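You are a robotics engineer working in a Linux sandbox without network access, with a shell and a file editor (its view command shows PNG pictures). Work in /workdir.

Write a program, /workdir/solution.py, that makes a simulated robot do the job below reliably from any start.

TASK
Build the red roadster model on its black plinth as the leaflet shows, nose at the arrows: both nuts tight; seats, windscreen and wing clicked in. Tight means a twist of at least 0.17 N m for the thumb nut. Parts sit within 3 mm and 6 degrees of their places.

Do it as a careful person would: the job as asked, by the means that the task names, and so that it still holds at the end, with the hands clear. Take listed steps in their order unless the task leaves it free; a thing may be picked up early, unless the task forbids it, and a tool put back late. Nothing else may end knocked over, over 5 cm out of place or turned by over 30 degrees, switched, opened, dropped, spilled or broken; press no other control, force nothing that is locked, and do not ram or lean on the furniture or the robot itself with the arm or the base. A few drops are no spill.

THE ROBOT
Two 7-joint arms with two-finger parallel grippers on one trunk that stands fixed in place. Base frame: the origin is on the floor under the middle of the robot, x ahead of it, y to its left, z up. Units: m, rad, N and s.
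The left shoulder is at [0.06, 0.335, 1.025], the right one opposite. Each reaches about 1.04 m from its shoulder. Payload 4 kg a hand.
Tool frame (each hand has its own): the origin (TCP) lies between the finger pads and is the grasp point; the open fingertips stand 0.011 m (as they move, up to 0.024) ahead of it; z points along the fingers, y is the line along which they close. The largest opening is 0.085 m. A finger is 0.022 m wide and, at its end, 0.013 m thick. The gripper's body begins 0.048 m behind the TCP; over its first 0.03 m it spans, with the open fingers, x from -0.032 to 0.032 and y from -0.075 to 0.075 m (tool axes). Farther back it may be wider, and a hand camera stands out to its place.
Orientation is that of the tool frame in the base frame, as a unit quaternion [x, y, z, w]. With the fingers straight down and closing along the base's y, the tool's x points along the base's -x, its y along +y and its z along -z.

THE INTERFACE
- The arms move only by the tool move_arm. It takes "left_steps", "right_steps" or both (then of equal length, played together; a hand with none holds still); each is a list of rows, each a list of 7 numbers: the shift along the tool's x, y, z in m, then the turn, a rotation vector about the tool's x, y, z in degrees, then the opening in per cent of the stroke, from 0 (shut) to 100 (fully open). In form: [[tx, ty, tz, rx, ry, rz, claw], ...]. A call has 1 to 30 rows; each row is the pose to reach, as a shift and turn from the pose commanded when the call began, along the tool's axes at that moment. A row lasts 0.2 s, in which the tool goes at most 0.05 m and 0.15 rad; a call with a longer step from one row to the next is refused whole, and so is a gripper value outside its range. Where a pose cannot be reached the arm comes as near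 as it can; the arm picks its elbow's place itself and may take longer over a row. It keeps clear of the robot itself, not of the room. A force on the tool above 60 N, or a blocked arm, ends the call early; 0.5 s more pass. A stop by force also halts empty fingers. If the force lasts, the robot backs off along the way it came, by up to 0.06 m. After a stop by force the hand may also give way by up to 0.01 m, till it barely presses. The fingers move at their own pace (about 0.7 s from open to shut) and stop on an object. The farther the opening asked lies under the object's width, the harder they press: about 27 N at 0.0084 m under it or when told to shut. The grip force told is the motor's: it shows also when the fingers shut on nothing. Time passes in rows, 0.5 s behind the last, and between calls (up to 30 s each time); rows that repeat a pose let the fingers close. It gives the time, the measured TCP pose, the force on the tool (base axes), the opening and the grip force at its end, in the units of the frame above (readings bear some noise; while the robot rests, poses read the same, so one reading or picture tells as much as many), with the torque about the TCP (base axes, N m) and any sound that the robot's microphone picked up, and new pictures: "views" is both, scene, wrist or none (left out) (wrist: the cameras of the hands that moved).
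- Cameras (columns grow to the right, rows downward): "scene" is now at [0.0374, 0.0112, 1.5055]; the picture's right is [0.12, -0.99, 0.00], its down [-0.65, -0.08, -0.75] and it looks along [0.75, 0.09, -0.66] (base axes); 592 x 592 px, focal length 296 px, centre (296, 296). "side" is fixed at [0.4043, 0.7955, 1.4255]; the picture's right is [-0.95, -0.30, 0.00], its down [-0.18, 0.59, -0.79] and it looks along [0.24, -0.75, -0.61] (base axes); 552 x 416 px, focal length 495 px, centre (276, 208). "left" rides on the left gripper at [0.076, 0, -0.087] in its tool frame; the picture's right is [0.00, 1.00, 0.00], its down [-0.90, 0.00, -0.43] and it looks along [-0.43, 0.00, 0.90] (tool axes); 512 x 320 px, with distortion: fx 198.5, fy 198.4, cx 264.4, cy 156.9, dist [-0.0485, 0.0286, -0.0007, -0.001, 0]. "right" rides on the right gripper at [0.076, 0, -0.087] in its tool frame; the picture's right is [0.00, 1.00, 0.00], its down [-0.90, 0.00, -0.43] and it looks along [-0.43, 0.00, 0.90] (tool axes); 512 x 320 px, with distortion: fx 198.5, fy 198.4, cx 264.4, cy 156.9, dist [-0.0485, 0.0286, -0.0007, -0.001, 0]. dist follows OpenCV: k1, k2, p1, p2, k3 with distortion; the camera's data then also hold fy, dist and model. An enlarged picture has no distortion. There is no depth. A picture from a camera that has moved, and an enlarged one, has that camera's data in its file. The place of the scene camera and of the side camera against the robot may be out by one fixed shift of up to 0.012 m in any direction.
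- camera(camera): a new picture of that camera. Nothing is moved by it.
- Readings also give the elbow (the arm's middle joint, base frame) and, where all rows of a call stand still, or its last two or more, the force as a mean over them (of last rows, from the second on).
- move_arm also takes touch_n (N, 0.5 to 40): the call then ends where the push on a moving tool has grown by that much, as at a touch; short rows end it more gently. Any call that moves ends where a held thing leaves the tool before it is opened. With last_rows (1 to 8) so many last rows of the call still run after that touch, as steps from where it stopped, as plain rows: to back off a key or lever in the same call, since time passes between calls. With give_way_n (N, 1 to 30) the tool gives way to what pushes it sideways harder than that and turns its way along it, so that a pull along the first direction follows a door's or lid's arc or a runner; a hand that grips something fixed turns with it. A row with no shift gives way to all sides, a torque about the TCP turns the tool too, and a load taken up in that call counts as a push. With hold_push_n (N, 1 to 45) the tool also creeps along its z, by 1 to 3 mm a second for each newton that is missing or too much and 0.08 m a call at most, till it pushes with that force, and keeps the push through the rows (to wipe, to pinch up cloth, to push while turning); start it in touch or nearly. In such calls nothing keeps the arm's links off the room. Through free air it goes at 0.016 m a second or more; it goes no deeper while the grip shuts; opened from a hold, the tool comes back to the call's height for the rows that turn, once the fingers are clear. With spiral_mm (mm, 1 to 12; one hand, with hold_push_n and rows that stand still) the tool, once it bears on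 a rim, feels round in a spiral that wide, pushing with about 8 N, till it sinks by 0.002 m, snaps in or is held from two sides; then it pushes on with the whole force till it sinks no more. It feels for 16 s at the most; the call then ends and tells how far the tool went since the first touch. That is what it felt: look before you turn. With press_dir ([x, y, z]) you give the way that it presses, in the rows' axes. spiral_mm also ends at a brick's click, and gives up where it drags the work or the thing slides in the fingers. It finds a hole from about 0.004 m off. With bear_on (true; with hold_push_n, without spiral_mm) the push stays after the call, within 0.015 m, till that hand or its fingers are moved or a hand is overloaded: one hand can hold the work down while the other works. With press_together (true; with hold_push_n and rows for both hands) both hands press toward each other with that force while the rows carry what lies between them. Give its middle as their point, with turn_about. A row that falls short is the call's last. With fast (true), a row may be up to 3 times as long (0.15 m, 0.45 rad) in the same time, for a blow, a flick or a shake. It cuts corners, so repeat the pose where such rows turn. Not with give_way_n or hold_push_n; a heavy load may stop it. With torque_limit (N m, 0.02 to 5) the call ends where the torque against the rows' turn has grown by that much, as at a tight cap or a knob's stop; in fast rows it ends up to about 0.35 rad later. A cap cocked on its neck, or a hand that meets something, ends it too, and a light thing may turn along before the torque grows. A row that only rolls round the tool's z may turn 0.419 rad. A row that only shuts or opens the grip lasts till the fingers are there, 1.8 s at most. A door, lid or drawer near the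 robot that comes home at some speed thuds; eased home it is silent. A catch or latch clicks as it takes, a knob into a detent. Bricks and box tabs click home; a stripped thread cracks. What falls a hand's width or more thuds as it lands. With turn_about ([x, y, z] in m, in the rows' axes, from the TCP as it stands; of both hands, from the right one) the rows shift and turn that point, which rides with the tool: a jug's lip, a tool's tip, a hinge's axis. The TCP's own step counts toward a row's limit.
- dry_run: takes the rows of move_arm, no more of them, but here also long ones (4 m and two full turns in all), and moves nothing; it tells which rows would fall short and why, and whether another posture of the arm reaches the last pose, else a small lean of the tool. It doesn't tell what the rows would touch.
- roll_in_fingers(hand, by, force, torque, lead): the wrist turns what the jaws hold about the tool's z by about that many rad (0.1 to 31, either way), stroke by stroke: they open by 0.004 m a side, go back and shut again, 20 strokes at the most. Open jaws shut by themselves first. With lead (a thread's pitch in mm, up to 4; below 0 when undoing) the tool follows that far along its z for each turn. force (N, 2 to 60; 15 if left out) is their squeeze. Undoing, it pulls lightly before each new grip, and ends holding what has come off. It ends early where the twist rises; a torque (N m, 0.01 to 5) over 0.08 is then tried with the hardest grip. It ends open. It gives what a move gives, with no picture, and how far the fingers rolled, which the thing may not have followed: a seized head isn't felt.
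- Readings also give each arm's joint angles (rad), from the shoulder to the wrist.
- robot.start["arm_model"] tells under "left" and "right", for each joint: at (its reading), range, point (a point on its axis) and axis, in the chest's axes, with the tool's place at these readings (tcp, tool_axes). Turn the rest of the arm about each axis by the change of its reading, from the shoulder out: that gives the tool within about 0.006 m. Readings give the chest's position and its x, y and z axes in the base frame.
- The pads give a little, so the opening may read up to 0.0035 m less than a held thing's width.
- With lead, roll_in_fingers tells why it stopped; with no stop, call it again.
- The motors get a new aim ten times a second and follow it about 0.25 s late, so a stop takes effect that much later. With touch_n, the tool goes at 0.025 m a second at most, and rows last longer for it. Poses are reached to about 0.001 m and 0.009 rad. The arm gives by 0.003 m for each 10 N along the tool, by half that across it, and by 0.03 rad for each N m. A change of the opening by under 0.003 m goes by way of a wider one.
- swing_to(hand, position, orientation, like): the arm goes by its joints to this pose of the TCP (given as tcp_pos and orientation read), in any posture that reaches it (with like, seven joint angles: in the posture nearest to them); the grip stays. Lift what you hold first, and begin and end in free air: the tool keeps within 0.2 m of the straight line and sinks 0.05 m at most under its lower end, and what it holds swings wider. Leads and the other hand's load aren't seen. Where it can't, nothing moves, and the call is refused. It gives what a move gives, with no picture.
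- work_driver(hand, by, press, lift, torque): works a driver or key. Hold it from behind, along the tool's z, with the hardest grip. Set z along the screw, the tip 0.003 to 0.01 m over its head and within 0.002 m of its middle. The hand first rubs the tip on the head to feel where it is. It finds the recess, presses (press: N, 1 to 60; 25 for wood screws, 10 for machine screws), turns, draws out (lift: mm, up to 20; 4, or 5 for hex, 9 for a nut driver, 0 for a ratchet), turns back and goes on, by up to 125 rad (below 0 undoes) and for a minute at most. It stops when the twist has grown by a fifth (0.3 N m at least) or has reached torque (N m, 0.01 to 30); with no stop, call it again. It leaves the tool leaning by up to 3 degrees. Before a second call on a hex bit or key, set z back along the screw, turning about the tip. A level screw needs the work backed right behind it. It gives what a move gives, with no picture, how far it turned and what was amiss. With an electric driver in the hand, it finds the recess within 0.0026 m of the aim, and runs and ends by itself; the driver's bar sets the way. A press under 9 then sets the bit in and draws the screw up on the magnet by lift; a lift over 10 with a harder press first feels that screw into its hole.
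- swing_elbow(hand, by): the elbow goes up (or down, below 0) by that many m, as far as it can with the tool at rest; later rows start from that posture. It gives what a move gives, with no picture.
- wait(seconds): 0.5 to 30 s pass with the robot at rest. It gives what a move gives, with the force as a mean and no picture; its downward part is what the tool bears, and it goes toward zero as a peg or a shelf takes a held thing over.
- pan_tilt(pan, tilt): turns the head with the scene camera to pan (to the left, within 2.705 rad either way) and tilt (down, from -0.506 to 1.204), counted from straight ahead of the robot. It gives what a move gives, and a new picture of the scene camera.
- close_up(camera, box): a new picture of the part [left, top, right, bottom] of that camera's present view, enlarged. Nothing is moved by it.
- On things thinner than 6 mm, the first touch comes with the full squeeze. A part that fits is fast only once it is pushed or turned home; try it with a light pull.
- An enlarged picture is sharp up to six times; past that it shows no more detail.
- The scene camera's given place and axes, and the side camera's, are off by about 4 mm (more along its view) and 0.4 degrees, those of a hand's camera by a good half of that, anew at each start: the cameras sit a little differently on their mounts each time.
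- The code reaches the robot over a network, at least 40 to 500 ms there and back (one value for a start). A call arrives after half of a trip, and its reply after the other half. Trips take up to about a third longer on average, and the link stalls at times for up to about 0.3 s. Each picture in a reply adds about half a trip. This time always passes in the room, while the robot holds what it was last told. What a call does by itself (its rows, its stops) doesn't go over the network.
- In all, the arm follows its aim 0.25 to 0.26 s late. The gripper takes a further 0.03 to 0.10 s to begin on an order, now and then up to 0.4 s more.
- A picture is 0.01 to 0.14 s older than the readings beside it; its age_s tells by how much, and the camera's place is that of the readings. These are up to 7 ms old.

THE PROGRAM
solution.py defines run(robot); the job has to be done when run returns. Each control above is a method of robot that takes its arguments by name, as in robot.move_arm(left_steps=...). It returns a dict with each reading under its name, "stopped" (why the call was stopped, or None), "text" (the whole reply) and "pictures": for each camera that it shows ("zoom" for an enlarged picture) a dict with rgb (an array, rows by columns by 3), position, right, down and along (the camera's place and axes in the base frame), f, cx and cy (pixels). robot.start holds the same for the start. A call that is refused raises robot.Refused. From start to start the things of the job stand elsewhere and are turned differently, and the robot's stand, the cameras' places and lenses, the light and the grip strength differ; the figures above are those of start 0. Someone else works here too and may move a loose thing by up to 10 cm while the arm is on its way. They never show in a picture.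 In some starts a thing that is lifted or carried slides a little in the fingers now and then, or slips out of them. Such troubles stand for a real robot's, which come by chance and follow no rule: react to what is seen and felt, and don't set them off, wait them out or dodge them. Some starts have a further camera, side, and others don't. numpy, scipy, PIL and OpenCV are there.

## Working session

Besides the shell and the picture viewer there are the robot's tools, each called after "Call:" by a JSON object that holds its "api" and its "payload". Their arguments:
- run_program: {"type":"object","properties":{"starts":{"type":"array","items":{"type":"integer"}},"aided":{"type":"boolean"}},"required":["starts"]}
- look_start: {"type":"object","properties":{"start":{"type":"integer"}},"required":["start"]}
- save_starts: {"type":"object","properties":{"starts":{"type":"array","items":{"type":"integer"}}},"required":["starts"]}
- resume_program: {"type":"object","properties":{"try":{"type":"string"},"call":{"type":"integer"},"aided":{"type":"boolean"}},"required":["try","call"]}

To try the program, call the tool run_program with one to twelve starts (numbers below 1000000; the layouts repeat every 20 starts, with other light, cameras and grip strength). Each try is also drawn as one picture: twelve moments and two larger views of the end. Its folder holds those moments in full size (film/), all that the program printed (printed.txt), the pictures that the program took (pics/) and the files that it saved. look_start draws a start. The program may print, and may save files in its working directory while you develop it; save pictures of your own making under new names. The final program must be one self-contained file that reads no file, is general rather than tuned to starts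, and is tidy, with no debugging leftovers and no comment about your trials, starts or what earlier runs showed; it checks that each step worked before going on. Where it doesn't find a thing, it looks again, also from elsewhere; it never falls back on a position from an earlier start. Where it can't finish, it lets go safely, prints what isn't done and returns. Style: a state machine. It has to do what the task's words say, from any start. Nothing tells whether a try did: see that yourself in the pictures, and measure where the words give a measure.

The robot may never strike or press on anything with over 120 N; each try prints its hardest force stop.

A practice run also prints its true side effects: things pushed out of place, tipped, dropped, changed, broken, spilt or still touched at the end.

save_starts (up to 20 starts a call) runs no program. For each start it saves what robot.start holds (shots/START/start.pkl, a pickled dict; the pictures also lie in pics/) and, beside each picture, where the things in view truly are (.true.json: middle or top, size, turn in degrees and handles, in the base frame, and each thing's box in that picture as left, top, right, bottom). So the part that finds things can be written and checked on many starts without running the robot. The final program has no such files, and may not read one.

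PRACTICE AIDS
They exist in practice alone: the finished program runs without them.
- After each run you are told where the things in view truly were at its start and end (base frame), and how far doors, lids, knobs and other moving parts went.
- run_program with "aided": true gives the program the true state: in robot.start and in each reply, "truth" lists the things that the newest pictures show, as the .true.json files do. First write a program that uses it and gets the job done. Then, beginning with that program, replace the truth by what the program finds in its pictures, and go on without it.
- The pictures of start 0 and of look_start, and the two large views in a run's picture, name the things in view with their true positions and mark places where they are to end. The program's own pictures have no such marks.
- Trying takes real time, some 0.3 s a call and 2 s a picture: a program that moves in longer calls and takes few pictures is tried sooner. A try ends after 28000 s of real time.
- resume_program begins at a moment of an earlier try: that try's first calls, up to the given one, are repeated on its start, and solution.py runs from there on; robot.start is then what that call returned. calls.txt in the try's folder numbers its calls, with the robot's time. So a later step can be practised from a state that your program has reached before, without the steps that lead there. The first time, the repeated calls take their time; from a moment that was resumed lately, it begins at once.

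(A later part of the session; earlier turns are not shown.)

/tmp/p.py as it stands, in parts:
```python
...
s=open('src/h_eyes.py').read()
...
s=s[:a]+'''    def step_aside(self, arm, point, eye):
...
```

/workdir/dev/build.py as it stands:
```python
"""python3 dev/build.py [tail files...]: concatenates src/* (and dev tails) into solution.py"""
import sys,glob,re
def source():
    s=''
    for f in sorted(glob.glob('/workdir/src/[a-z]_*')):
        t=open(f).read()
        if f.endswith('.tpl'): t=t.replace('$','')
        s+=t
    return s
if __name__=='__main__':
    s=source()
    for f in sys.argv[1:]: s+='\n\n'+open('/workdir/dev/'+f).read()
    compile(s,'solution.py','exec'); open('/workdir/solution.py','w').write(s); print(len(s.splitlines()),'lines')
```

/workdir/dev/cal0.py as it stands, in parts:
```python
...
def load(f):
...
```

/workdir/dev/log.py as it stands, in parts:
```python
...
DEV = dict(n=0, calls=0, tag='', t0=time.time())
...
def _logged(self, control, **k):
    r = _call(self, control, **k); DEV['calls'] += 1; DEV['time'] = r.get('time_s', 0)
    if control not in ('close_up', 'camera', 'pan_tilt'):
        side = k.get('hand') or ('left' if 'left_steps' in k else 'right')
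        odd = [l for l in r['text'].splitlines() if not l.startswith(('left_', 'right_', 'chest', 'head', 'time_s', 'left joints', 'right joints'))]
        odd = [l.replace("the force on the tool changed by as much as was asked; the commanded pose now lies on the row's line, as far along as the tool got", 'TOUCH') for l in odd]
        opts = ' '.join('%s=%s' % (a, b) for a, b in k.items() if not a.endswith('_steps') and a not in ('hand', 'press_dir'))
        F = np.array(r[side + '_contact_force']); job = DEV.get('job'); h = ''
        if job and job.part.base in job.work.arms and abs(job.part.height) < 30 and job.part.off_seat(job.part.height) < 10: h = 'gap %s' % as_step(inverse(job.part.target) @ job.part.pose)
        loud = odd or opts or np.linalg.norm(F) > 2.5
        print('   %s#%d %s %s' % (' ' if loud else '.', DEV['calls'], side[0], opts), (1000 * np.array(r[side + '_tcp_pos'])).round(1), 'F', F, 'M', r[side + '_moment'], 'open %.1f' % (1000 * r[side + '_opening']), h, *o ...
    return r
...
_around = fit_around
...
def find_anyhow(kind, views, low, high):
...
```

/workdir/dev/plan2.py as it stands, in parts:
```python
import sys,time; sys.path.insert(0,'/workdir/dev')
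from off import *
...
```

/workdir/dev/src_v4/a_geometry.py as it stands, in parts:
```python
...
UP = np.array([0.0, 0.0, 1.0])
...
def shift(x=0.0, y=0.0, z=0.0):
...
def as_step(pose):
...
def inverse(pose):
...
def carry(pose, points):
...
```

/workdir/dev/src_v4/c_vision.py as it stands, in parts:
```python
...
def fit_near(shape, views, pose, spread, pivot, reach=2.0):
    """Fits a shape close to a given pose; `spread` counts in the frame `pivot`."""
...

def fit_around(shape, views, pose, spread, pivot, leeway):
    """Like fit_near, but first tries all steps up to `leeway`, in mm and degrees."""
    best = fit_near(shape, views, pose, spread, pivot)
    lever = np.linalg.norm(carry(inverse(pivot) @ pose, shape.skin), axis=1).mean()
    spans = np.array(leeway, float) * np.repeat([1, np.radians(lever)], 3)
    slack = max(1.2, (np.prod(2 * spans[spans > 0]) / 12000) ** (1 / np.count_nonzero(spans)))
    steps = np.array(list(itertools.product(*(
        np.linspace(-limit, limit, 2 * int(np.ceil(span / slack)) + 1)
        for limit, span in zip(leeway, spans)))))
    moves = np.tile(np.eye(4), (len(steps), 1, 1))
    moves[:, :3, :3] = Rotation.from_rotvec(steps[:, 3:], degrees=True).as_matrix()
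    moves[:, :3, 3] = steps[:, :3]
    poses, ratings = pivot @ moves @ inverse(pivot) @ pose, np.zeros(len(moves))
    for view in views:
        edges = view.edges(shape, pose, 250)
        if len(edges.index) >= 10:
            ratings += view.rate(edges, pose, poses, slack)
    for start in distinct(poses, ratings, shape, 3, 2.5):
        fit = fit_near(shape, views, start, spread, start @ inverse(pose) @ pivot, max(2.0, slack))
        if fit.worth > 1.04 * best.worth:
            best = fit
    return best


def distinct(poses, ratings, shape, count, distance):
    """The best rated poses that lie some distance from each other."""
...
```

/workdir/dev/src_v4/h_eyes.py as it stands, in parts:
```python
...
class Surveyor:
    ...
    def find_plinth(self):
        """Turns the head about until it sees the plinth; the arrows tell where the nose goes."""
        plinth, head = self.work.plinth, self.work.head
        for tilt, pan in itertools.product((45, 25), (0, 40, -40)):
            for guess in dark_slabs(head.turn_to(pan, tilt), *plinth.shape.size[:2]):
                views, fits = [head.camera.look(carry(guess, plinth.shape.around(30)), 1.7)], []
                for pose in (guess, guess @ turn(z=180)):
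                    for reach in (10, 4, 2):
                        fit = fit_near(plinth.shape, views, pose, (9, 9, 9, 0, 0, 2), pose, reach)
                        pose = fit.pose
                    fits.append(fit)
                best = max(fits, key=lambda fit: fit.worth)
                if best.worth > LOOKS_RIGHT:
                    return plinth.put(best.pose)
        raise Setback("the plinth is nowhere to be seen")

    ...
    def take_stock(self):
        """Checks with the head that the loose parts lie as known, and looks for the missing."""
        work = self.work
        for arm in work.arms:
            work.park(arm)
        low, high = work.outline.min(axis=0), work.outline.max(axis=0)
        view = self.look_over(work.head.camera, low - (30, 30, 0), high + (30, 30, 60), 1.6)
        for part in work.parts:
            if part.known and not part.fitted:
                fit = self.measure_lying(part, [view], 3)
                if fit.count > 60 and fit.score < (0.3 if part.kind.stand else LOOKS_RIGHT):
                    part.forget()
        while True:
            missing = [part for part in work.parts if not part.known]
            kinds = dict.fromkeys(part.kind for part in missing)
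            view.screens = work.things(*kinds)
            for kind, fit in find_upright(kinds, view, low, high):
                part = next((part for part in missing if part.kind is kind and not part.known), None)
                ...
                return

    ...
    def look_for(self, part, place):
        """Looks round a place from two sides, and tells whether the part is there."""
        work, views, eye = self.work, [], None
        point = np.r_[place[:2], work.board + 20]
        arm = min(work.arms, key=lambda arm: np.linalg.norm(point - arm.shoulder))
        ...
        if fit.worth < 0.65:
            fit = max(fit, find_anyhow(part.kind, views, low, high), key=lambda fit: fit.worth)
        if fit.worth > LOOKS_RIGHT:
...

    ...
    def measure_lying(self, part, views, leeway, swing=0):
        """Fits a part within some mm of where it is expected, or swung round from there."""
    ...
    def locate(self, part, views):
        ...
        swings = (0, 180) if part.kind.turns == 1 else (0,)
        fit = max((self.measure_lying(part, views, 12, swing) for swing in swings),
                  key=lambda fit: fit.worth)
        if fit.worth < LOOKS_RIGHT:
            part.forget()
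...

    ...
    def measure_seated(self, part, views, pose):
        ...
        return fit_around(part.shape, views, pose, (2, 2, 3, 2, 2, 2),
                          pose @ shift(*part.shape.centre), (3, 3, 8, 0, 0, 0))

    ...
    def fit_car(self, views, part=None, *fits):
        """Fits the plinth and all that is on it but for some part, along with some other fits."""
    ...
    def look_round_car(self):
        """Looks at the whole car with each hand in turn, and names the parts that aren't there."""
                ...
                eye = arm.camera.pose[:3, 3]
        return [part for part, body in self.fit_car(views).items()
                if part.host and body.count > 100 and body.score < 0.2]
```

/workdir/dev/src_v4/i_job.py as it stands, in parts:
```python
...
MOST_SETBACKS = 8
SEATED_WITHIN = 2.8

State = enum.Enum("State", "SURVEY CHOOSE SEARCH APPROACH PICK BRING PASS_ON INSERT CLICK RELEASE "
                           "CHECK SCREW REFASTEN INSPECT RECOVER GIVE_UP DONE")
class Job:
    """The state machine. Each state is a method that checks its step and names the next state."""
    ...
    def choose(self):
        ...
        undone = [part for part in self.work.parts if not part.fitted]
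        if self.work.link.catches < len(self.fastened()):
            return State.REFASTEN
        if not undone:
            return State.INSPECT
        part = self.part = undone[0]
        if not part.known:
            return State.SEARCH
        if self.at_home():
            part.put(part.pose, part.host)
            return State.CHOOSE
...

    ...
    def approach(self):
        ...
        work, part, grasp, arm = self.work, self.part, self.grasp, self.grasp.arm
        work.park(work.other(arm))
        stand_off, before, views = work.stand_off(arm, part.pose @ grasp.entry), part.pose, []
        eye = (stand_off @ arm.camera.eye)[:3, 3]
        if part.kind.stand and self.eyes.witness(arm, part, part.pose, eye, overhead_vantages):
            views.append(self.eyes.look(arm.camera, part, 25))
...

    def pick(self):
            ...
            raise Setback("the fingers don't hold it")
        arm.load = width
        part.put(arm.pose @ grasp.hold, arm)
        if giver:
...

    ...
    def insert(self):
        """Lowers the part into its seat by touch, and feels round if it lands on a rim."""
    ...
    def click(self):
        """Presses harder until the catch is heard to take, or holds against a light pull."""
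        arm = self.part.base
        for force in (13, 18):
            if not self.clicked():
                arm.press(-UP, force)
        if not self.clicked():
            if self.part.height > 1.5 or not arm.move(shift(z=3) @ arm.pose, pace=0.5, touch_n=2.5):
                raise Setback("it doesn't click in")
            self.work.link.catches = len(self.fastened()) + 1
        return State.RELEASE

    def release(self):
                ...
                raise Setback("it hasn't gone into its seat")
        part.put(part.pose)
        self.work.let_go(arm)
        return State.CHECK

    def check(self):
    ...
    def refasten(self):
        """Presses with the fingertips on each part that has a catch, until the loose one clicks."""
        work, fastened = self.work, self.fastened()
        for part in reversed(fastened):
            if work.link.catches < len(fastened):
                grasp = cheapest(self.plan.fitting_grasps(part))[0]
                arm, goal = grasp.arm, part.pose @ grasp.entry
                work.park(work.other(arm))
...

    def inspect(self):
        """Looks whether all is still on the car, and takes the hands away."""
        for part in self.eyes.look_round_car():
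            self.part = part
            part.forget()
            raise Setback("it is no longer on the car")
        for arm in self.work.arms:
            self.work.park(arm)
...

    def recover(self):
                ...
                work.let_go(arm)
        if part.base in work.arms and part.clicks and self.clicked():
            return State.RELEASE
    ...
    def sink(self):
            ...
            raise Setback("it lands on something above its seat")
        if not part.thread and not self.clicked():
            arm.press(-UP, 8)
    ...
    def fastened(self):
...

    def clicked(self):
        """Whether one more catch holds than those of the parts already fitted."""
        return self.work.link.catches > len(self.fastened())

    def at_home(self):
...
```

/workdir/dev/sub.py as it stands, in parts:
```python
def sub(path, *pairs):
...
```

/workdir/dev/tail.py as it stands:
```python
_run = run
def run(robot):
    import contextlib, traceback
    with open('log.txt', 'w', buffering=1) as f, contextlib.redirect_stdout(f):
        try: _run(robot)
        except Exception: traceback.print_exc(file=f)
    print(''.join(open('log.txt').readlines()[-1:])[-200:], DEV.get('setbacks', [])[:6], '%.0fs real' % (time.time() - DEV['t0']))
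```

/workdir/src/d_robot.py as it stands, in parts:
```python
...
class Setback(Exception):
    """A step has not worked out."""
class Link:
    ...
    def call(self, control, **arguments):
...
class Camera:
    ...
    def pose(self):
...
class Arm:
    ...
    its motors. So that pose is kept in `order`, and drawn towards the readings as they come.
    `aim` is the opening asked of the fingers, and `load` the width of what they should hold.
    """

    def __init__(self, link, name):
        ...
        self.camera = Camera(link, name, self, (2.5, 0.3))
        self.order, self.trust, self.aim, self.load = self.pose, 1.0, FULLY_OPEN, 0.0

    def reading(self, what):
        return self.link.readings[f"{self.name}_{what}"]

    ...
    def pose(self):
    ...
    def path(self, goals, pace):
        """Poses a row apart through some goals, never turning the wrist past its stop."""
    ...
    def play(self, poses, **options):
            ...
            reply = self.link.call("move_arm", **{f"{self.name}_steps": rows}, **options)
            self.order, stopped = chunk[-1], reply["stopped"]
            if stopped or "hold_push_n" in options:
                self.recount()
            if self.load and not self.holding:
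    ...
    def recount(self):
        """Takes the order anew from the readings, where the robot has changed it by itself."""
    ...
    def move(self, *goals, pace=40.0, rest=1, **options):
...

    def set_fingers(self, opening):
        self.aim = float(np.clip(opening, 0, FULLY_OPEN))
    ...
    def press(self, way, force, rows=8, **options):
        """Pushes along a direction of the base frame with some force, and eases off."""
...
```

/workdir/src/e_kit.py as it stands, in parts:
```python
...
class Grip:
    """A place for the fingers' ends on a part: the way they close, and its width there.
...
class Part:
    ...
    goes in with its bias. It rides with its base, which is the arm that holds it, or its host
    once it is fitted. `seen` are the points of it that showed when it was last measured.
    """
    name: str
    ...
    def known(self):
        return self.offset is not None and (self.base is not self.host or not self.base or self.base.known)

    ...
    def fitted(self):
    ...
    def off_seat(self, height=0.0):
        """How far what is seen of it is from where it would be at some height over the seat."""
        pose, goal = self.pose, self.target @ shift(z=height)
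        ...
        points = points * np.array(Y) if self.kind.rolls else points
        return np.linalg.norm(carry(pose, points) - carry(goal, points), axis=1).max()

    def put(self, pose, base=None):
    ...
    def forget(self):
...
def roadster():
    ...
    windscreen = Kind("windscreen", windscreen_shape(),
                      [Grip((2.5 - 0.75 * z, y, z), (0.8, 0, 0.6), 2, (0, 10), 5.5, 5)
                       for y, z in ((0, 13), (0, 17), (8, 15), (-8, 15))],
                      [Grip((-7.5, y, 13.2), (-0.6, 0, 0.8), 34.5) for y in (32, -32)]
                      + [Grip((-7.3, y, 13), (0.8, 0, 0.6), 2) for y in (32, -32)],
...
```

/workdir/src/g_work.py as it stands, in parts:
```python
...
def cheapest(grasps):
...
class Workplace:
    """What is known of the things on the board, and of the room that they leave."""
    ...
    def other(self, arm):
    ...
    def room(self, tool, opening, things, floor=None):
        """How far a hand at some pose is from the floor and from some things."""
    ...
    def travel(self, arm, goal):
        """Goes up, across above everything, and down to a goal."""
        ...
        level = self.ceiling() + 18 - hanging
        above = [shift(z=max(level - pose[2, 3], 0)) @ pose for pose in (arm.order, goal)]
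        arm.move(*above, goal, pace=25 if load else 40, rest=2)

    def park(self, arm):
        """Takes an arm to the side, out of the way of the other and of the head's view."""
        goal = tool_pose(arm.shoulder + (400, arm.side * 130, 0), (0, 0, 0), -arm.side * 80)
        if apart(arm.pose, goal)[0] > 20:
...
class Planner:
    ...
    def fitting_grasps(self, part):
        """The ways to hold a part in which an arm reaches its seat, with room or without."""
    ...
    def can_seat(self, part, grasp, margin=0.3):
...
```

```bash
cd /workdir; cat > /tmp/e2.py <<'EOF'
import sys; sys.path.insert(0,'/workdir/dev')
from sub import sub
sub('src/e_kit.py',
(' and (self.base is not self.host or not self.base or self.base.known)',''),
('''                      [Grip((2.5 - 0.75 * z, y, z), (0.8, 0, 0.6), 2, (0, 10), 5.5, 5)
                       for y, z in ((0, 13), (0, 17), (8, 15), (-8, 15))],
''','''                      [Grip((2.5 - 0.75 * z, 0, z), (0.8, 0, 0.6), 2, (0, 11.5), 5.5, 5)
                       for z in (14, 17)],
'''),
('''        """How far what is seen of it is from where it would be at some height over the seat."""''',
 '''        """How far, on average, what is seen of it is from its place at a height over the seat."""'''),
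('''        return np.linalg.norm(carry(pose, points) - carry(goal, points), axis=1).max()
''','''        return np.linalg.norm(carry(pose, points) - carry(goal, points)) / np.sqrt(len(points))
'''),
('''    once it is fitted. `seen` are the points of it that showed when it was last measured.
''','''    once it is fitted. `seen` are the points of it that showed when it was last measured, and
    `tight` tells that its catch has taken or its thread is run home.
'''))
sub('src/c_vision.py',
('''def fit_around(shape, views, pose, spread, pivot, leeway):
    """Like fit_near, but first tries all steps up to `leeway`, in mm and degrees."""
    best = fit_near(shape, views, pose, spread, pivot)
''','''def fit_around(shape, views, pose, spread, pivot, leeway, gain=1.04):
    """Like fit_near, but takes a step up to `leeway` where that betters the fit by `gain`."""
    near = fit_near(shape, views, pose, spread, pivot)
'''),
('''    for start in distinct(poses, ratings, shape, 3, 2.5):
        fit = fit_near(shape, views, start, spread, start @ inverse(pose) @ pivot, max(2.0, slack))
        if fit.worth > 1.04 * best.worth:
            best = fit
    return best
''','''    far = best_fit(
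        fit_near(shape, views, start, spread, start @ inverse(pose) @ pivot, max(2.0, slack))
        for start in distinct(poses, ratings, shape, 3, 2.5))
    return far if far.worth > gain * near.worth else near


def best_fit(fits):
    return max(fits, key=lambda fit: fit.worth)
'''))
sub('src/h_eyes.py',
('''                best = max(fits, key=lambda fit: fit.worth)
''','''                best = best_fit(fits)
'''),
('''max(fit, find_anyhow(part.kind, views, low, high), key=lambda fit: fit.worth)''','''best_fit([fit, find_anyhow(part.kind, views, low, high)])'''),
('''        fit = max((self.measure_lying(part, views, 12, swing) for swing in swings),
                  key=lambda fit: fit.worth)
''','''        fit = best_fit(self.measure_lying(part, views, 12, swing) for swing in swings)
'''),
('(3, 3, 8, 0, 0, 0))','(3, 3, 8, 0, 0, 0), 1.09)'),
('''        work, views, eye = self.work, [], None
        corners = carry(work.plinth''','''        work, views, eye, gone = self.work, [], None, []
        corners = carry(work.plinth'''),
('''        return [part for part, body in self.fit_car(views).items()
                if part.host and body.count > 100 and body.score < 0.2]
''','''        for part, body in self.fit_car(views).items():
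            if part.host in gone or (part.host and body.count > 100 and body.score < 0.2):
                gone.append(part)
        return gone
'''))
sub('src/d_robot.py',
('''    `aim` is the opening asked of the fingers, and `load` the width of what they should hold.
''','''    `aim` is the opening asked of the fingers, and `load` the width of what they should hold.
    An arm is `cramped` once a row has fallen short, and `easy` is a posture that leaves it room.
'''),
('''FULLY_OPEN, 0.0

    def reading''','''FULLY_OPEN, 0.0
        self.cramped, self.easy = False, None

    def reading'''),
('''            self.order, stopped = chunk[-1], reply["stopped"]
''','''            self.order, stopped = chunk[-1], reply["stopped"]
            self.cramped |= "out of reach" in reply["text"]
'''),
('''    def set_fingers(self, opening):''','''    def uncramp(self, goal):
        """Swings to a pose in free air, in the posture nearest to the easy one."""
        self.cramped = False
        self.link.call("swing_to", hand=self.name, position=list(map(float, goal[:3, 3] / 1000)),
                       orientation=list(map(float, Rotation.from_matrix(goal[:3, :3]).as_quat())),
                       like=self.easy)
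        self.recount()

    def set_fingers(self, opening):'''))
sub('src/g_work.py',
('''arm.order, goal)

    def let_go''','''arm.order, goal)
        arm.easy = arm.easy or list(arm.reading("joint angles"))
        if arm.cramped:
            arm.uncramp(goal)

    def let_go'''))
sub('src/i_job.py',
('SEATED_WITHIN = 2.8','SEATED_WITHIN = 2.4'),
('''        if self.work.link.catches < len(self.fastened()):
            return State.REFASTEN
        if not undone:
''','''        if not undone or self.catch_loose():
'''),
('''        work.park(work.other(arm))
        stand_off, before''','''        work.park(work.other(arm))
        if arm.cramped:
            work.park(arm)
        stand_off, before'''),
('''        arm.load = width
''','''        arm.load, part.tight, work.link.snapped = width, False, False
'''),
('''        arm = self.part.base
        for force in (13, 18):
            if not self.clicked():
                arm.press(-UP, force)
        if not self.clicked():
            if self.part.height > 1.5 or not arm.move(shift(z=3) @ arm.pose, pace=0.5, touch_n=2.5):
                raise Setback("it doesn't click in")
            self.work.link.catches = len(self.fastened()) + 1
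        return State.RELEASE
''','''        part, arm, link = self.part, self.part.base, self.work.link
        for force in (13, 18):
            if not link.snapped:
                arm.press(-UP, force)
        if not link.snapped:
            if not arm.move(shift(z=12) @ arm.order, pace=0.5, touch_n=2.5) or part.height > 1.5:
                raise Setback("it doesn't click in")
            link.catches += 1
        arm.move(arm.pose)
        return State.RELEASE
'''),
('''        part.put(part.pose)
        self.work.let_go(arm)
''','''        part.put(part.pose)
        part.tight = part.clicks
        self.work.let_go(arm)
'''),
('''        work, fastened = self.work, self.fastened()
        for part in reversed(fastened):
            if work.link.catches < len(fastened):
''','''        work = self.work
        for part in reversed(self.fastened()):
            if self.catch_loose():
'''),
('''        if work.link.catches < len(fastened):
            work.link.catches = len(fastened)
''','''        if self.catch_loose():
            work.link.catches = len(self.fastened())
'''),
('''        """Looks whether all is still on the car, and takes the hands away."""
        for part in self.eyes.look_round_car():
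            self.part = part
            part.forget()
            raise Setback("it is no longer on the car")
''','''        """Looks whether all is still on the car; if it is all fast too, takes the hands away."""
        gone = self.eyes.look_round_car()
        for part in reversed(gone):
            part.forget()
        if gone:
            self.part = gone[0]
            raise Setback("it is no longer on the car")
        if self.catch_loose():
            return State.REFASTEN
'''),
('part.clicks and self.clicked():','part.clicks and work.link.snapped:'),
('if not part.thread and not self.clicked():','if not part.thread and not self.work.link.snapped:'),
('''    def clicked(self):
        """Whether one more catch holds than those of the parts already fitted."""
        return self.work.link.catches > len(self.fastened())
''','''    def catch_loose(self):
        return self.work.link.catches < len(self.fastened())
'''),
('''        part = self.part
        if part.clicks:
            return self.clicked() and part.off_seat() < 2 * SEATED_WITHIN
        return part.off_seat() < SEATED_WITHIN and (part.tight or not part.thread)
''','''        part = self.part
        if part.clicks:
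            return part.tight and part.off_seat() < 2 * SEATED_WITHIN
        return part.off_seat() < SEATED_WITHIN and (part.tight or not part.thread)
'''))
sub('dev/log.py',
('def fit_around(shape, views, pose, spread, pivot, leeway):\n    f = _around(shape, views, pose, spread, pivot, leeway)','def fit_around(shape, views, pose, spread, pivot, leeway, *gain):\n    f = _around(shape, views, pose, spread, pivot, leeway, *gain)'),
("1000 * r[side + '_opening']), h, *odd)","1000 * r[side + '_opening']), h, *odd, '' if loud and control != 'swing_to' and 'reach' not in r['text'] else 'J%s' % np.degrees(r[side + '_joint angles']).round().astype(int).tolist())"))
EOF
python3 /tmp/e2.py; python3 dev/plan2.py | tail -4; cat dev/exp3.py | head -60; python3 -c "
import pickle;s=pickle.load(open('/workdir/shots/0/start.pkl','rb'));print(s['arm_model']['right'], type(s['right_joint angles']))"
```

```text
right flank right 3.88 (-4, -51.5, 17) 10.0 -13 [  5. -17.   0.] stand-off 55 hover 63.3 1.4s
windscreen right 2.48 (-8.0, 0, 14) 5.5 -11.5 [31. -0.  0.] stand-off 55 hover 22 0.6s
wing right 0.12 (0, 0, -11) 10.0 0 [ 0. -0.  0.] stand-off 55 hover 27 0.6s
roll hoop left 0.27 (0, 23.5, -14) 10.0 0 [-0. -5.  0.] stand-off 55 hover 30 0.9s
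class Job:
    def __init__(self, robot): self.work = Workplace(robot)

def gap(part): return as_step(inverse(part.target) @ part.pose)

def do_part(w, p, g=None, drop=None):
    DEV['tag'] = p.name; print('==', p.name, '#%d' % DEV['calls'], '%.0fs real' % (time.time() - DEV['t0']))
    g = g or w.direct_grasp(p); arm = g.arm; other = w.other(arm); w.park(other); p.put(p.pose @ g.likeness)
    entry = g.entry; g.pick = p.pose @ entry; g.width = g.grip.width
    print('   grasp', arm.name, 'cost %.2f' % g.cost, 'lean', attitude(g.pick)[0], attitude(p.target @ inverse(g.hold)), 'tip', carry(inverse(g.hold), (0, 0, fingertip(g.width))))
    arm.aim = 85; views = []
    if p.kind.stand:
        point = carry(p.pose, p.shape.centre)
        poses = [arm.vantage(point, yaw, 35, 230, yaw) for yaw in attitude(g.pick)[1] + np.array([65, -65, 115, -115])]
        w.travel(arm, min(filter(arm.reaches, poses), key=arm.strain)); views.append(w.look(arm.camera, p, 10))
    w.travel(arm, g.pick @ shift(z=-STAND_OFF)); views.append(w.look(arm.camera, p, 10))
    b = w.measure_lying(p, views, 6)
    if b.score < 0.5: print('LOST'); return False
    p.put(b.pose); pick = p.pose @ entry
    arm.aim = g.opening; arm.move(pick @ shift(z=-30), rest=2)
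    arm.move(pick, pace=5, touch_n=6); print('   miss', as_step(inverse(pick) @ arm.pose))
    arm.set_fingers(0); print('   width', g.width, arm.opening, 'F', arm.force)
    p.put(arm.pose @ g.hold, arm)
    arm.move(shift(*25 * p.pose[:3, 2]) @ arm.order, pace=4, touch_n=20)
    if drop is not None:
        way = p.target[:3, 3] - p.pose[:3, 3]; way[2] = 0
        arm.move(shift(z=70) @ arm.order, pace=25); poses = arm.path([shift(*unit(way) * (drop + 50)) @ arm.order], 25)
        k = max(1, int(drop / 25)); start = arm.order; rows = []
        for i, q in enumerate(poses):
            six = as_step(inverse(start) @ q); rows.append([*map(float, six[:3] / 1000), *map(float, six[3:]), 0 if i < k - 1 else min(100, (g.width + 8) / 0.85)])
        r = w.link.call('move_arm', **{arm.name + '_steps': rows}); arm.recount(); arm.aim = 85; arm.move(shift(z=30) @ arm.order); p.base = p.offset = None; return True
    hover = p.berth or (0, 0, p.depth)
    w.travel(arm, p.target @ shift(*hover) @ shift(z=12) @ inverse(p.offset))
    print('   carried', arm.opening, 'F', arm.force)
    v = w.second_vantage(other, p, arm.camera.pose[:3, 3], w.things()); other.aim = 85
    print('   witness', v[:3, 3], attitude(v), heading((v @ other.camera.eye)[:3, 3] - p.pose[:3, 3])); w.travel(other, v); print('   witness miss', as_step(inverse(v) @ other.pose))
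    def measure():
        views = [w.look(a.camera, p, 20, 2.6 if p.shape.size.max() < 200 else 2.0, [p.target]) for a in (arm, other)]
        b = w.measure_held(p, views); w.measure_car(p, views, b); p.put(b.pose, arm)
    measure()
    at = lambda x, y, z: p.target @ shift(x, y, z) @ inverse(p.offset)
    DEV['all'] = True
    if p.berth: arm.move(at(*p.berth), at(*p.berth[:2], p.depth + 3), pace=4, touch_n=5)
    arm.move(at(0, 0, p.depth + 2.5), pace=4); print('   before', gap(p))
    over = 12 if p.name in ('wing', 'roll hoop') else 2.5
    for attempt in range(8):
        before = gap(p)[2]
        arm.move(at(0, 0, -over), pace=1.0 if p.depth < 20 else 1.5, touch_n=5); print('   gap', gap(p))
        if gap(p)[2] < 0.7 - over + 2.5 or before - gap(p)[2] < 0.5: break
    down = lambda: [float(x) for x in -arm.pose[2, :3]]
    if gap(p)[2] > p.depth - 1.5 and p.fastening != 'screw':
        measure(); arm.play([arm.order] * 2, hold_push_n=12, spiral_mm=3, press_dir=down()); print('   gap', gap(p))
    if p.fastening == 'screw':
        measure()
        for k in range(6):
            r = w.link.call('roll_in_fingers', hand=arm.name, by=6.3 if k < 2 else 25, force=15, torque=0.21, lead=1.0); arm.recount(); print('   gap', gap(p))
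            if k < 2: 
                views = [w.look(a.camera, p, 20, 2.6, [p.target]) for a in (arm, other)]
                fit_around(p.shape, views, p.target @ shift(z=gap(p)[2]), (1, 1, 3, 1, 1, 0), p.target, (1, 1, 6, 0, 0, 0))
            if r['stopped'] or 'tight' in r['text'] or 'rose' in r['text']: break
{'at': [-0.49306, 0.5681, -0.96517, 1.53659, 0.47839, 1.28962, 2.60909], 'range': [[-3.05433, 3.05433], [-2.19911, 2.19911], [-3.05433, 3.05433], [0.03491, 2.53073], [-3.05433, 3.05433], [-2.04204, 2.04204], [-3.05433, 3.05433]], 'point': [[0.06, -0.33, -0.1284], [0.0575, -0.3347, 0.0], [0.1542, -0.3939, 0.1773], [0.2517, -0.4422, 0.3575], [0.422, -0.3352, 0.3025], [0.5096, -0.2833, 0.2731], [0.5095, -0.2831, 0.1057]], 'axis': [[0.0, 0.0, 1.0], [0.4733, 0.8809, 0.0], [-0.474, 0.2547, -0.8429], [-0.341, 0.8295, 0.4424], [-0.8276, -0.4881, 0.2773], [-0.508, 0.8613, 0.0001], [-0.0002, -0.0002, 1.0]], 'slides': [False, False, False, False, False, False, False], 'tcp': [0.5095, -0.2831, -0.0364], 'tool_axes': [[-1.0, -0.0004, -0.0002], [-0.0004, 1.0, 0.0002], [0.0002, 0.0002, -1.0]]} <class 'list'>
```

```bash
cd /workdir; for f in runs/01[4567]_*/log.txt; do grep -B4 -E "^[a-z ]+: it has left the fingers" $f | grep -E "#[0-9]+ [lr] |^[a-z]" | tail -3 | sed "s|^|${f:5:12} |" | cut -c1-200; done; grep -h -A8 "isn't where it was" runs/017_start1{08,14,17}/log.txt | grep -E "stock|^[a-z]" | cut -c1-200
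```

```text
015_start2/l    .#264 l  [722.4 290.8 794.5] F [ 0.2 -0.7  0.3] M [0.01, -0.02, -0.02] open 4.9 
015_start2/l     #265 l touch_n=20 [722.3 291.8 819.1] F [-1.1  0.4 -0.1] M [-0.01, -0.01, -0.02] open 0.2  stopped in row 9 (left hand): the held thing left the tool; the commanded pose is now the me
015_start2/l roll hoop: it has left the fingers
017_start112     #621 l touch_n=20 [722.9 289.8 819.7] F [-0.3 -0.3 -0.2] M [0.0, -0.01, 0.0] open 5.0 
017_start112     #622 l  [676.3 197.2 904.9] F [-0.5 -2.5  0. ] M [0.27, -0.05, -0.01] open 0.0  heard: thud stopped in row 12 (left hand): the held thing left the tool; the commanded pose is now the 
017_start112 roll hoop: it has left the fingers
017_start114     #144 l touch_n=20 [712.1 393.8 822.3] F [-0.4 -0.3 -0.3] M [0.0, 0.04, 0.0] open 15.0 
017_start114     #145 l  [686.  318.9 897.9] F [ 0.8 -2.4  0.1] M [0.29, 0.02, 0.01] open 0.0  stopped in row 10 (left hand): the held thing left the tool; the commanded pose is now the measured one
017_start114 rear wheel set: it has left the fingers
017_start115     #286 l touch_n=20 [564.6 281.7 797. ] F [ 0.2  0.5 -1.2] M [0.01, -0.01, 0.0] open 56.1 
017_start115     #287 l  [568.1 261.3 874.1] F [ 0.5 -1.2  0.8] M [0.19, -0.03, -0.01] open 0.0  stopped in row 8 (left hand): the held thing left the tool; the commanded pose is now the measured one
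017_start115 bonnet: it has left the fingers
017_start116     #63 l touch_n=20 [743.6  93.1 803.7] F [ 0.9 -1.4 -1.9] M [0.13, 0.02, -0.03] open 44.1 
017_start116     #64 l  [597.5  94.1 878.9] F [ 0.   0.1 -0.1] M [0.0, 0.0, 0.02] open 0.0  stopped in row 15 (left hand): the held thing left the tool; the commanded pose is now the measured one
017_start116 floor pan: it has left the fingers
017_start117     #486 r  [ 840.7 -132.5  793.9] F [-0.4  0.   4. ] M [-0.04, 0.07, 0.01] open 13.2 
017_start117     #487 r touch_n=20 [ 840.4 -132.8  815.1] F [ 0.1 -0.1 -0.3] M [-0.02, 0.0, 0.02] open 0.0 
017_start117 right flank: it has left the fingers
017_start118    .#182 r  [ 753.8 -170.7  803.2] F [ 1.4 -0.1  1.7] M [0.02, -0.01, 0.01] open 13.9 
017_start118     #183 r touch_n=20 [ 753.4 -170.4  827.5] F [ 0.  -0.4 -0.4] M [-0.02, 0.02, 0.02] open 0.0  stopped in row 9 (right hand): the held thing left the tool; the commanded pose is now the 
017_start118 dashboard: it has left the fingers
front nut: it isn't where it was
  stock: missing [] changed [('front nut', [652.0, -240.0, 753.0], 0)]
bonnet: it isn't where it was
  stock: missing [] changed [('bonnet', [591.0, 279.0, 763.0], 90)]
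floor pan: it isn't where it was
  stock: missing [] changed [('floor pan', [734.0, 70.0, 764.0], 91)]
```

```bash
cd /workdir; cat > dev/prov.py <<'EOF'
# ---- development only: exercises the recovery paths by letting parts fall and loosening catches
PROV = dict(drop=0.45, pop=0.34, cramp=0.03)
RNG = np.random.default_rng()
_travel = Workplace.travel
def _drop_travel(self, arm, goal):
    job = DEV.get('job'); done = DEV.setdefault('dropped', set())
    if job and job.part.base is arm and DEV['tag'].endswith('bring') and job.part not in done:
        done.add(job.part)
        if RNG.random() < PROV['drop']:
            play = arm.play
            def falling(poses, **options):
                arm.play = play
                k = int(RNG.integers(4, max(min(17, len(poses) - 3), 5))); start = arm.order; rows = []
                for i, q in enumerate(poses[:k + 2]):
                    six = as_step(inverse(start) @ q)
                    rows.append([*map(float, six[:3] / 1000), *map(float, six[3:]), 0 if i < k - 1 else min(100, (arm.load + 7) / 0.85)])
                print('   DROP', job.part.name, 'row', k, 'of', len(poses), 'at', (poses[k] @ job.part.offset)[:3, 3].round())
                self.link.call('move_arm', **{arm.name + '_steps': rows}); arm.recount()
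                arm.aim = arm.load + 7; load, arm.load = arm.load, 0; arm.play([arm.order] * 3); arm.set_fingers(0); arm.load = load
                if arm.holding: print('   STILL HELD')
                raise Setback('it has left the fingers')
            arm.play = falling
    if RNG.random() < PROV['cramp']: arm.cramped = True
    _travel(self, arm, goal)
Workplace.travel = _drop_travel
_choose = Job.choose
def _pop_choose(self):
    w = self.work; named = {p.name: p for p in w.parts}; done = DEV.setdefault('popped', set())
    for after, which in (('rear nut', 'left seat'), ('wing', 'windscreen'), ('roll hoop', 'wing')):
        if named[after].fitted and after not in done:
            done.add(after)
            if RNG.random() < PROV['pop']:
                p = named[which]; print('   POP', which)
                g = next(g for g in cheapest(self.plan.fitting_grasps(p)) if self.plan.can_seat(p, g)); arm = g.arm; goal = p.pose @ g.entry
                w.park(w.other(arm)); arm.aim = g.grip.width + 5; w.travel(arm, goal @ shift(z=-45)); arm.move(goal, pace=5, touch_n=6); arm.set_fingers(0)
                before = w.link.catches
                for _ in range(10):
                    if w.link.catches >= before and arm.pose[2, 3] < goal[2, 3] + 4: arm.move(shift(z=1.5) @ arm.order, rest=2, touch_n=30)
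                arm.move(arm.pose); w.let_go(arm); print('   POP done', w.link.catches - before)
    return _choose(self)
Job.choose = _pop_choose
EOF
python3 dev/build.py log.py prov.py tail.py
```

```text
2505 lines
```

Call:
{"api": "run_program", "payload": {"starts": [200,201,202,203], "aided": true}}

```text
start 200: the simulator could not run this start; take another

start 201: the simulator could not run this start; take another

start 202: the program ran to its end; ended at 3580 s after 921 calls; force stops 0; side effects: none; picture: runs/018_start202/film.png
truly, at the start (base frame, m): model floor pan middle [0.743, 0.04, 0.764], turned -90.0 degrees; model wheel set middle [0.606, 0.394, 0.77], turned -90.0 degrees; model wheel set middle [0.766, 0.394, 0.77], turned -90.0 degrees; model centre console middle [0.629, -0.21, 0.761], turned -90.0 degrees; model dashboard middle [0.733, -0.176, 0.769], turned -90.0 degrees; model bonnet middle [0.563, 0.29, 0.763], turned -90.0 degrees; model rear deck middle [0.656, 0.29, 0.763], turned -90.0 degrees; left model flank middle [0.836, 0.208, 0.773], turned -90.0 degrees; right model flank middle [0.838, -0.128, 0.773], turned -90.0 degrees; model roll hoop middle [0.746, 0.29, 0.768], turned -90.0 degrees; model seat middle [0.559, -0.185, 0.774], turned -90.0 degrees; model seat middle [0.559, -0.253, 0.774], turned -90.0 degrees; thumb nut middle [0.556, -0.32, 0.753], turned -90.0 degrees; thumb nut middle [0.618, -0.32, 0.753], turned -90.0 degrees; model windscreen middle [0.733, -0.246, 0.766], turned -90.0 degrees; model rear wing middle [0.733, -0.315, 0.765], turned -90.0 degrees
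truly, at the end (base frame, m): model floor pan middle [0.598, 0.04, 0.782], turned -90.0 degrees; model wheel set middle [0.504, 0.577, 0.75], turned 3.0 degrees; model wheel set middle [0.766, 0.394, 0.77], turned -90.0 degrees; model centre console middle [0.629, -0.21, 0.761], turned -90.0 degrees; model dashboard middle [0.733, -0.176, 0.769], turned -90.0 degrees; model bonnet middle [0.563, 0.29, 0.763], turned -90.0 degrees; model rear deck middle [0.656, 0.29, 0.763], turned -90.0 degrees; left model flank middle [0.836, 0.208, 0.773], turned -90.0 degrees; right model flank middle [0.838, -0.128, 0.773], turned -90.0 degrees; model roll hoop middle [0.746, 0.29, 0.768], turned -90.0 degrees; model seat middle [0.559, -0.185, 0.774], turned -90.0 degrees; model seat middle [0.559, -0.253, 0.774], turned -90.0 degrees; thumb nut middle [0.556, -0.32, 0.753], turned -90.0 degrees; thumb nut middle [0.618, -0.32, 0.753], turned -90.0 degrees; model windscreen middle [0.733, -0.246, 0.766], turned -90.0 degrees; model rear wing middle [0.733, -0.315, 0.765], turned -90.0 degrees
Not done: front wheel set, rear wheel set, dashboard, centre console, left seat, right seat, bonnet, rear deck, front nut, rear nut, left flank, right flank, windscreen, wing, roll hoop
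 ["floor pan/approach: it isn't where it was", 'floor pan/bring: it has left the fingers', 'front wheel set/bring: it has left the fingers', 'front wheel set/search: it is nowhere to be seen', 'front wheel set/search: it is nowhere to be seen', 'front wheel set/search: it is nowhere to be seen'] 9700s real

start 203: the program ran to its end; ended at 3010 s after 967 calls; force stops 0; side effects: none; picture: runs/018_start203/film.png
truly, at the start (base frame, m): model floor pan middle [0.743, 0.04, 0.764], turned -90.0 degrees; model wheel set middle [0.606, 0.394, 0.77], turned -90.0 degrees; model wheel set middle [0.766, 0.394, 0.77], turned -90.0 degrees; model centre console middle [0.629, -0.21, 0.761], turned -90.0 degrees; model dashboard middle [0.733, -0.176, 0.769], turned -90.0 degrees; model bonnet middle [0.563, 0.29, 0.763], turned -90.0 degrees; model rear deck middle [0.656, 0.29, 0.763], turned -90.0 degrees; left model flank middle [0.836, 0.208, 0.773], turned -90.0 degrees; right model flank middle [0.838, -0.128, 0.773], turned -90.0 degrees; model roll hoop middle [0.746, 0.29, 0.768], turned -90.0 degrees; model seat middle [0.559, -0.185, 0.774], turned -90.0 degrees; model seat middle [0.559, -0.253, 0.774], turned -90.0 degrees; thumb nut middle [0.556, -0.32, 0.753], turned -90.0 degrees; thumb nut middle [0.618, -0.32, 0.753], turned -90.0 degrees; model windscreen middle [0.733, -0.246, 0.766], turned -90.0 degrees; model rear wing middle [0.733, -0.315, 0.765], turned -90.0 degrees
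truly, at the end (base frame, m): model floor pan middle [0.599, 0.04, 0.782], turned -90.0 degrees; model wheel set middle [0.598, 0.132, 0.782], turned -90.0 degrees; model wheel set middle [0.599, -0.048, 0.782], turned -90.0 degrees; model centre console middle [0.598, 0.032, 0.783], turned -90.0 degrees; model dashboard middle [0.599, 0.063, 0.791], turned -90.0 degrees; model bonnet middle [0.598, 0.13, 0.806], turned -90.0 degrees; model rear deck middle [0.599, -0.053, 0.806], turned -90.0 degrees; left model flank middle [0.552, 0.04, 0.795], turned -90.0 degrees; right model flank middle [0.646, 0.04, 0.795], turned -90.0 degrees; model roll hoop middle [0.599, -0.007, 0.821], turned -89.0 degrees; model seat middle [0.623, 0.02, 0.797], turned -90.0 degrees; model seat middle [0.575, 0.02, 0.797], turned -90.0 degrees; thumb nut middle [0.598, -0.027, 0.826], turned -79.0 degrees; thumb nut middle [0.598, 0.107, 0.826], turned -73.0 degrees; model windscreen middle [0.599, 0.059, 0.822], turned -90.0 degrees; model rear wing middle [0.599, -0.087, 0.822], turned 90.0 degrees
The roadster is built.
 ['floor pan/bring: it has left the fingers', 'rear wheel set/bring: it has left the fingers', 'right seat/bring: it has left the fingers', 'bonnet/bring: it has left the fingers', "right flank/bring: it can't be made out in the fingers", "right flank/bring: it can't be made out in the fingers"] 5019s real
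```

```bash
cd /workdir; ls runs | tail -5; grep -E "DROP|POP|STILL|^[a-z][a-z ]+: |^==|swing_to|like=" runs/018_start203/log.txt | cut -c1-200
```

```text
017_start119
018_start200
018_start201
018_start202
018_start203
== floor pan -> APPROACH 217s real
   DROP floor pan row 11 of 15 at [597.  41. 849.]
floor pan: it has left the fingers
== floor pan -> SEARCH 252s real
== floor pan -> APPROACH 403s real
== floor pan -> CHOOSE 496s real
== front wheel set -> APPROACH 497s real
== front wheel set -> CHOOSE 558s real
== rear wheel set -> APPROACH 559s real
    #175 r position=[0.4573, -0.4647, 1.0247] orientation=[0.766044443118978, 0.6427876096865393, 3.935938943670992e-17, 4.6906693763513654e-17] like=[-0.859, 0.384, -0.752, 1.566, 0.265, 1.3, 1.468] 
   DROP rear wheel set row 5 of 31 at [761. 382. 871.]
rear wheel set: it has left the fingers
== rear wheel set -> SEARCH 578s real
== rear wheel set -> APPROACH 624s real
== rear wheel set -> CHOOSE 698s real
== dashboard -> APPROACH 698s real
== dashboard -> CHOOSE 777s real
== centre console -> APPROACH 778s real
== centre console -> CHOOSE 843s real
== left seat -> APPROACH 844s real
== left seat -> CHOOSE 898s real
== right seat -> APPROACH 899s real
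   DROP right seat row 10 of 20 at [597. -59. 848.]
right seat: it has left the fingers
== right seat -> SEARCH 917s real
== right seat -> APPROACH 1014s real
    #376 r position=[0.4573, -0.4647, 1.0247] orientation=[0.766044443118978, 0.6427876096865393, 3.935938943670992e-17, 4.6906693763513654e-17] like=[-0.859, 0.384, -0.752, 1.566, 0.265, 1.3, 1.468] 
== right seat -> CHOOSE 1727s real
== bonnet -> APPROACH 1728s real
   DROP bonnet row 8 of 16 at [580. 214. 849.]
bonnet: it has left the fingers
== bonnet -> SEARCH 1764s real
== bonnet -> APPROACH 1819s real
== bonnet -> CHOOSE 1978s real
== rear deck -> APPROACH 1979s real
== rear deck -> CHOOSE 2141s real
== front nut -> APPROACH 2141s real
== front nut -> CHOOSE 2528s real
== rear nut -> APPROACH 2528s real
== rear nut -> CHOOSE 2892s real
   POP left seat
   POP done -1
== rear nut -> INSPECT 2929s real
== left flank -> APPROACH 3016s real
== left flank -> CHOOSE 3184s real
== right flank -> APPROACH 3185s real
right flank: it can't be made out in the fingers
right flank: it can't be made out in the fingers
right flank: it can't be made out in the fingers
right flank: it can't be made out in the fingers
== right flank -> SEARCH 3457s real
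== right flank -> APPROACH 3540s real
== right flank -> CHOOSE 3793s real
== windscreen -> APPROACH 3794s real
== windscreen -> CHOOSE 3962s real
== wing -> APPROACH 3963s real
   DROP wing row 13 of 20 at [ 629. -137.  888.]
wing: it has left the fingers
== wing -> SEARCH 4051s real
== wing -> APPROACH 4125s real
    #831 r position=[0.4573, -0.4647, 1.0247] orientation=[0.766044443118978, 0.6427876096865393, 3.935938943670992e-17, 4.6906693763513654e-17] like=[-0.859, 0.384, -0.752, 1.566, 0.265, 1.3, 1.468] 
wing: it has left the fingers
== wing -> SEARCH 4233s real
== wing -> APPROACH 4312s real
== wing -> CHOOSE 4615s real
   POP windscreen
   POP done 0
== roll hoop -> APPROACH 4700s real
== roll hoop -> CHOOSE 4937s real
== roll hoop -> INSPECT 4937s real
```

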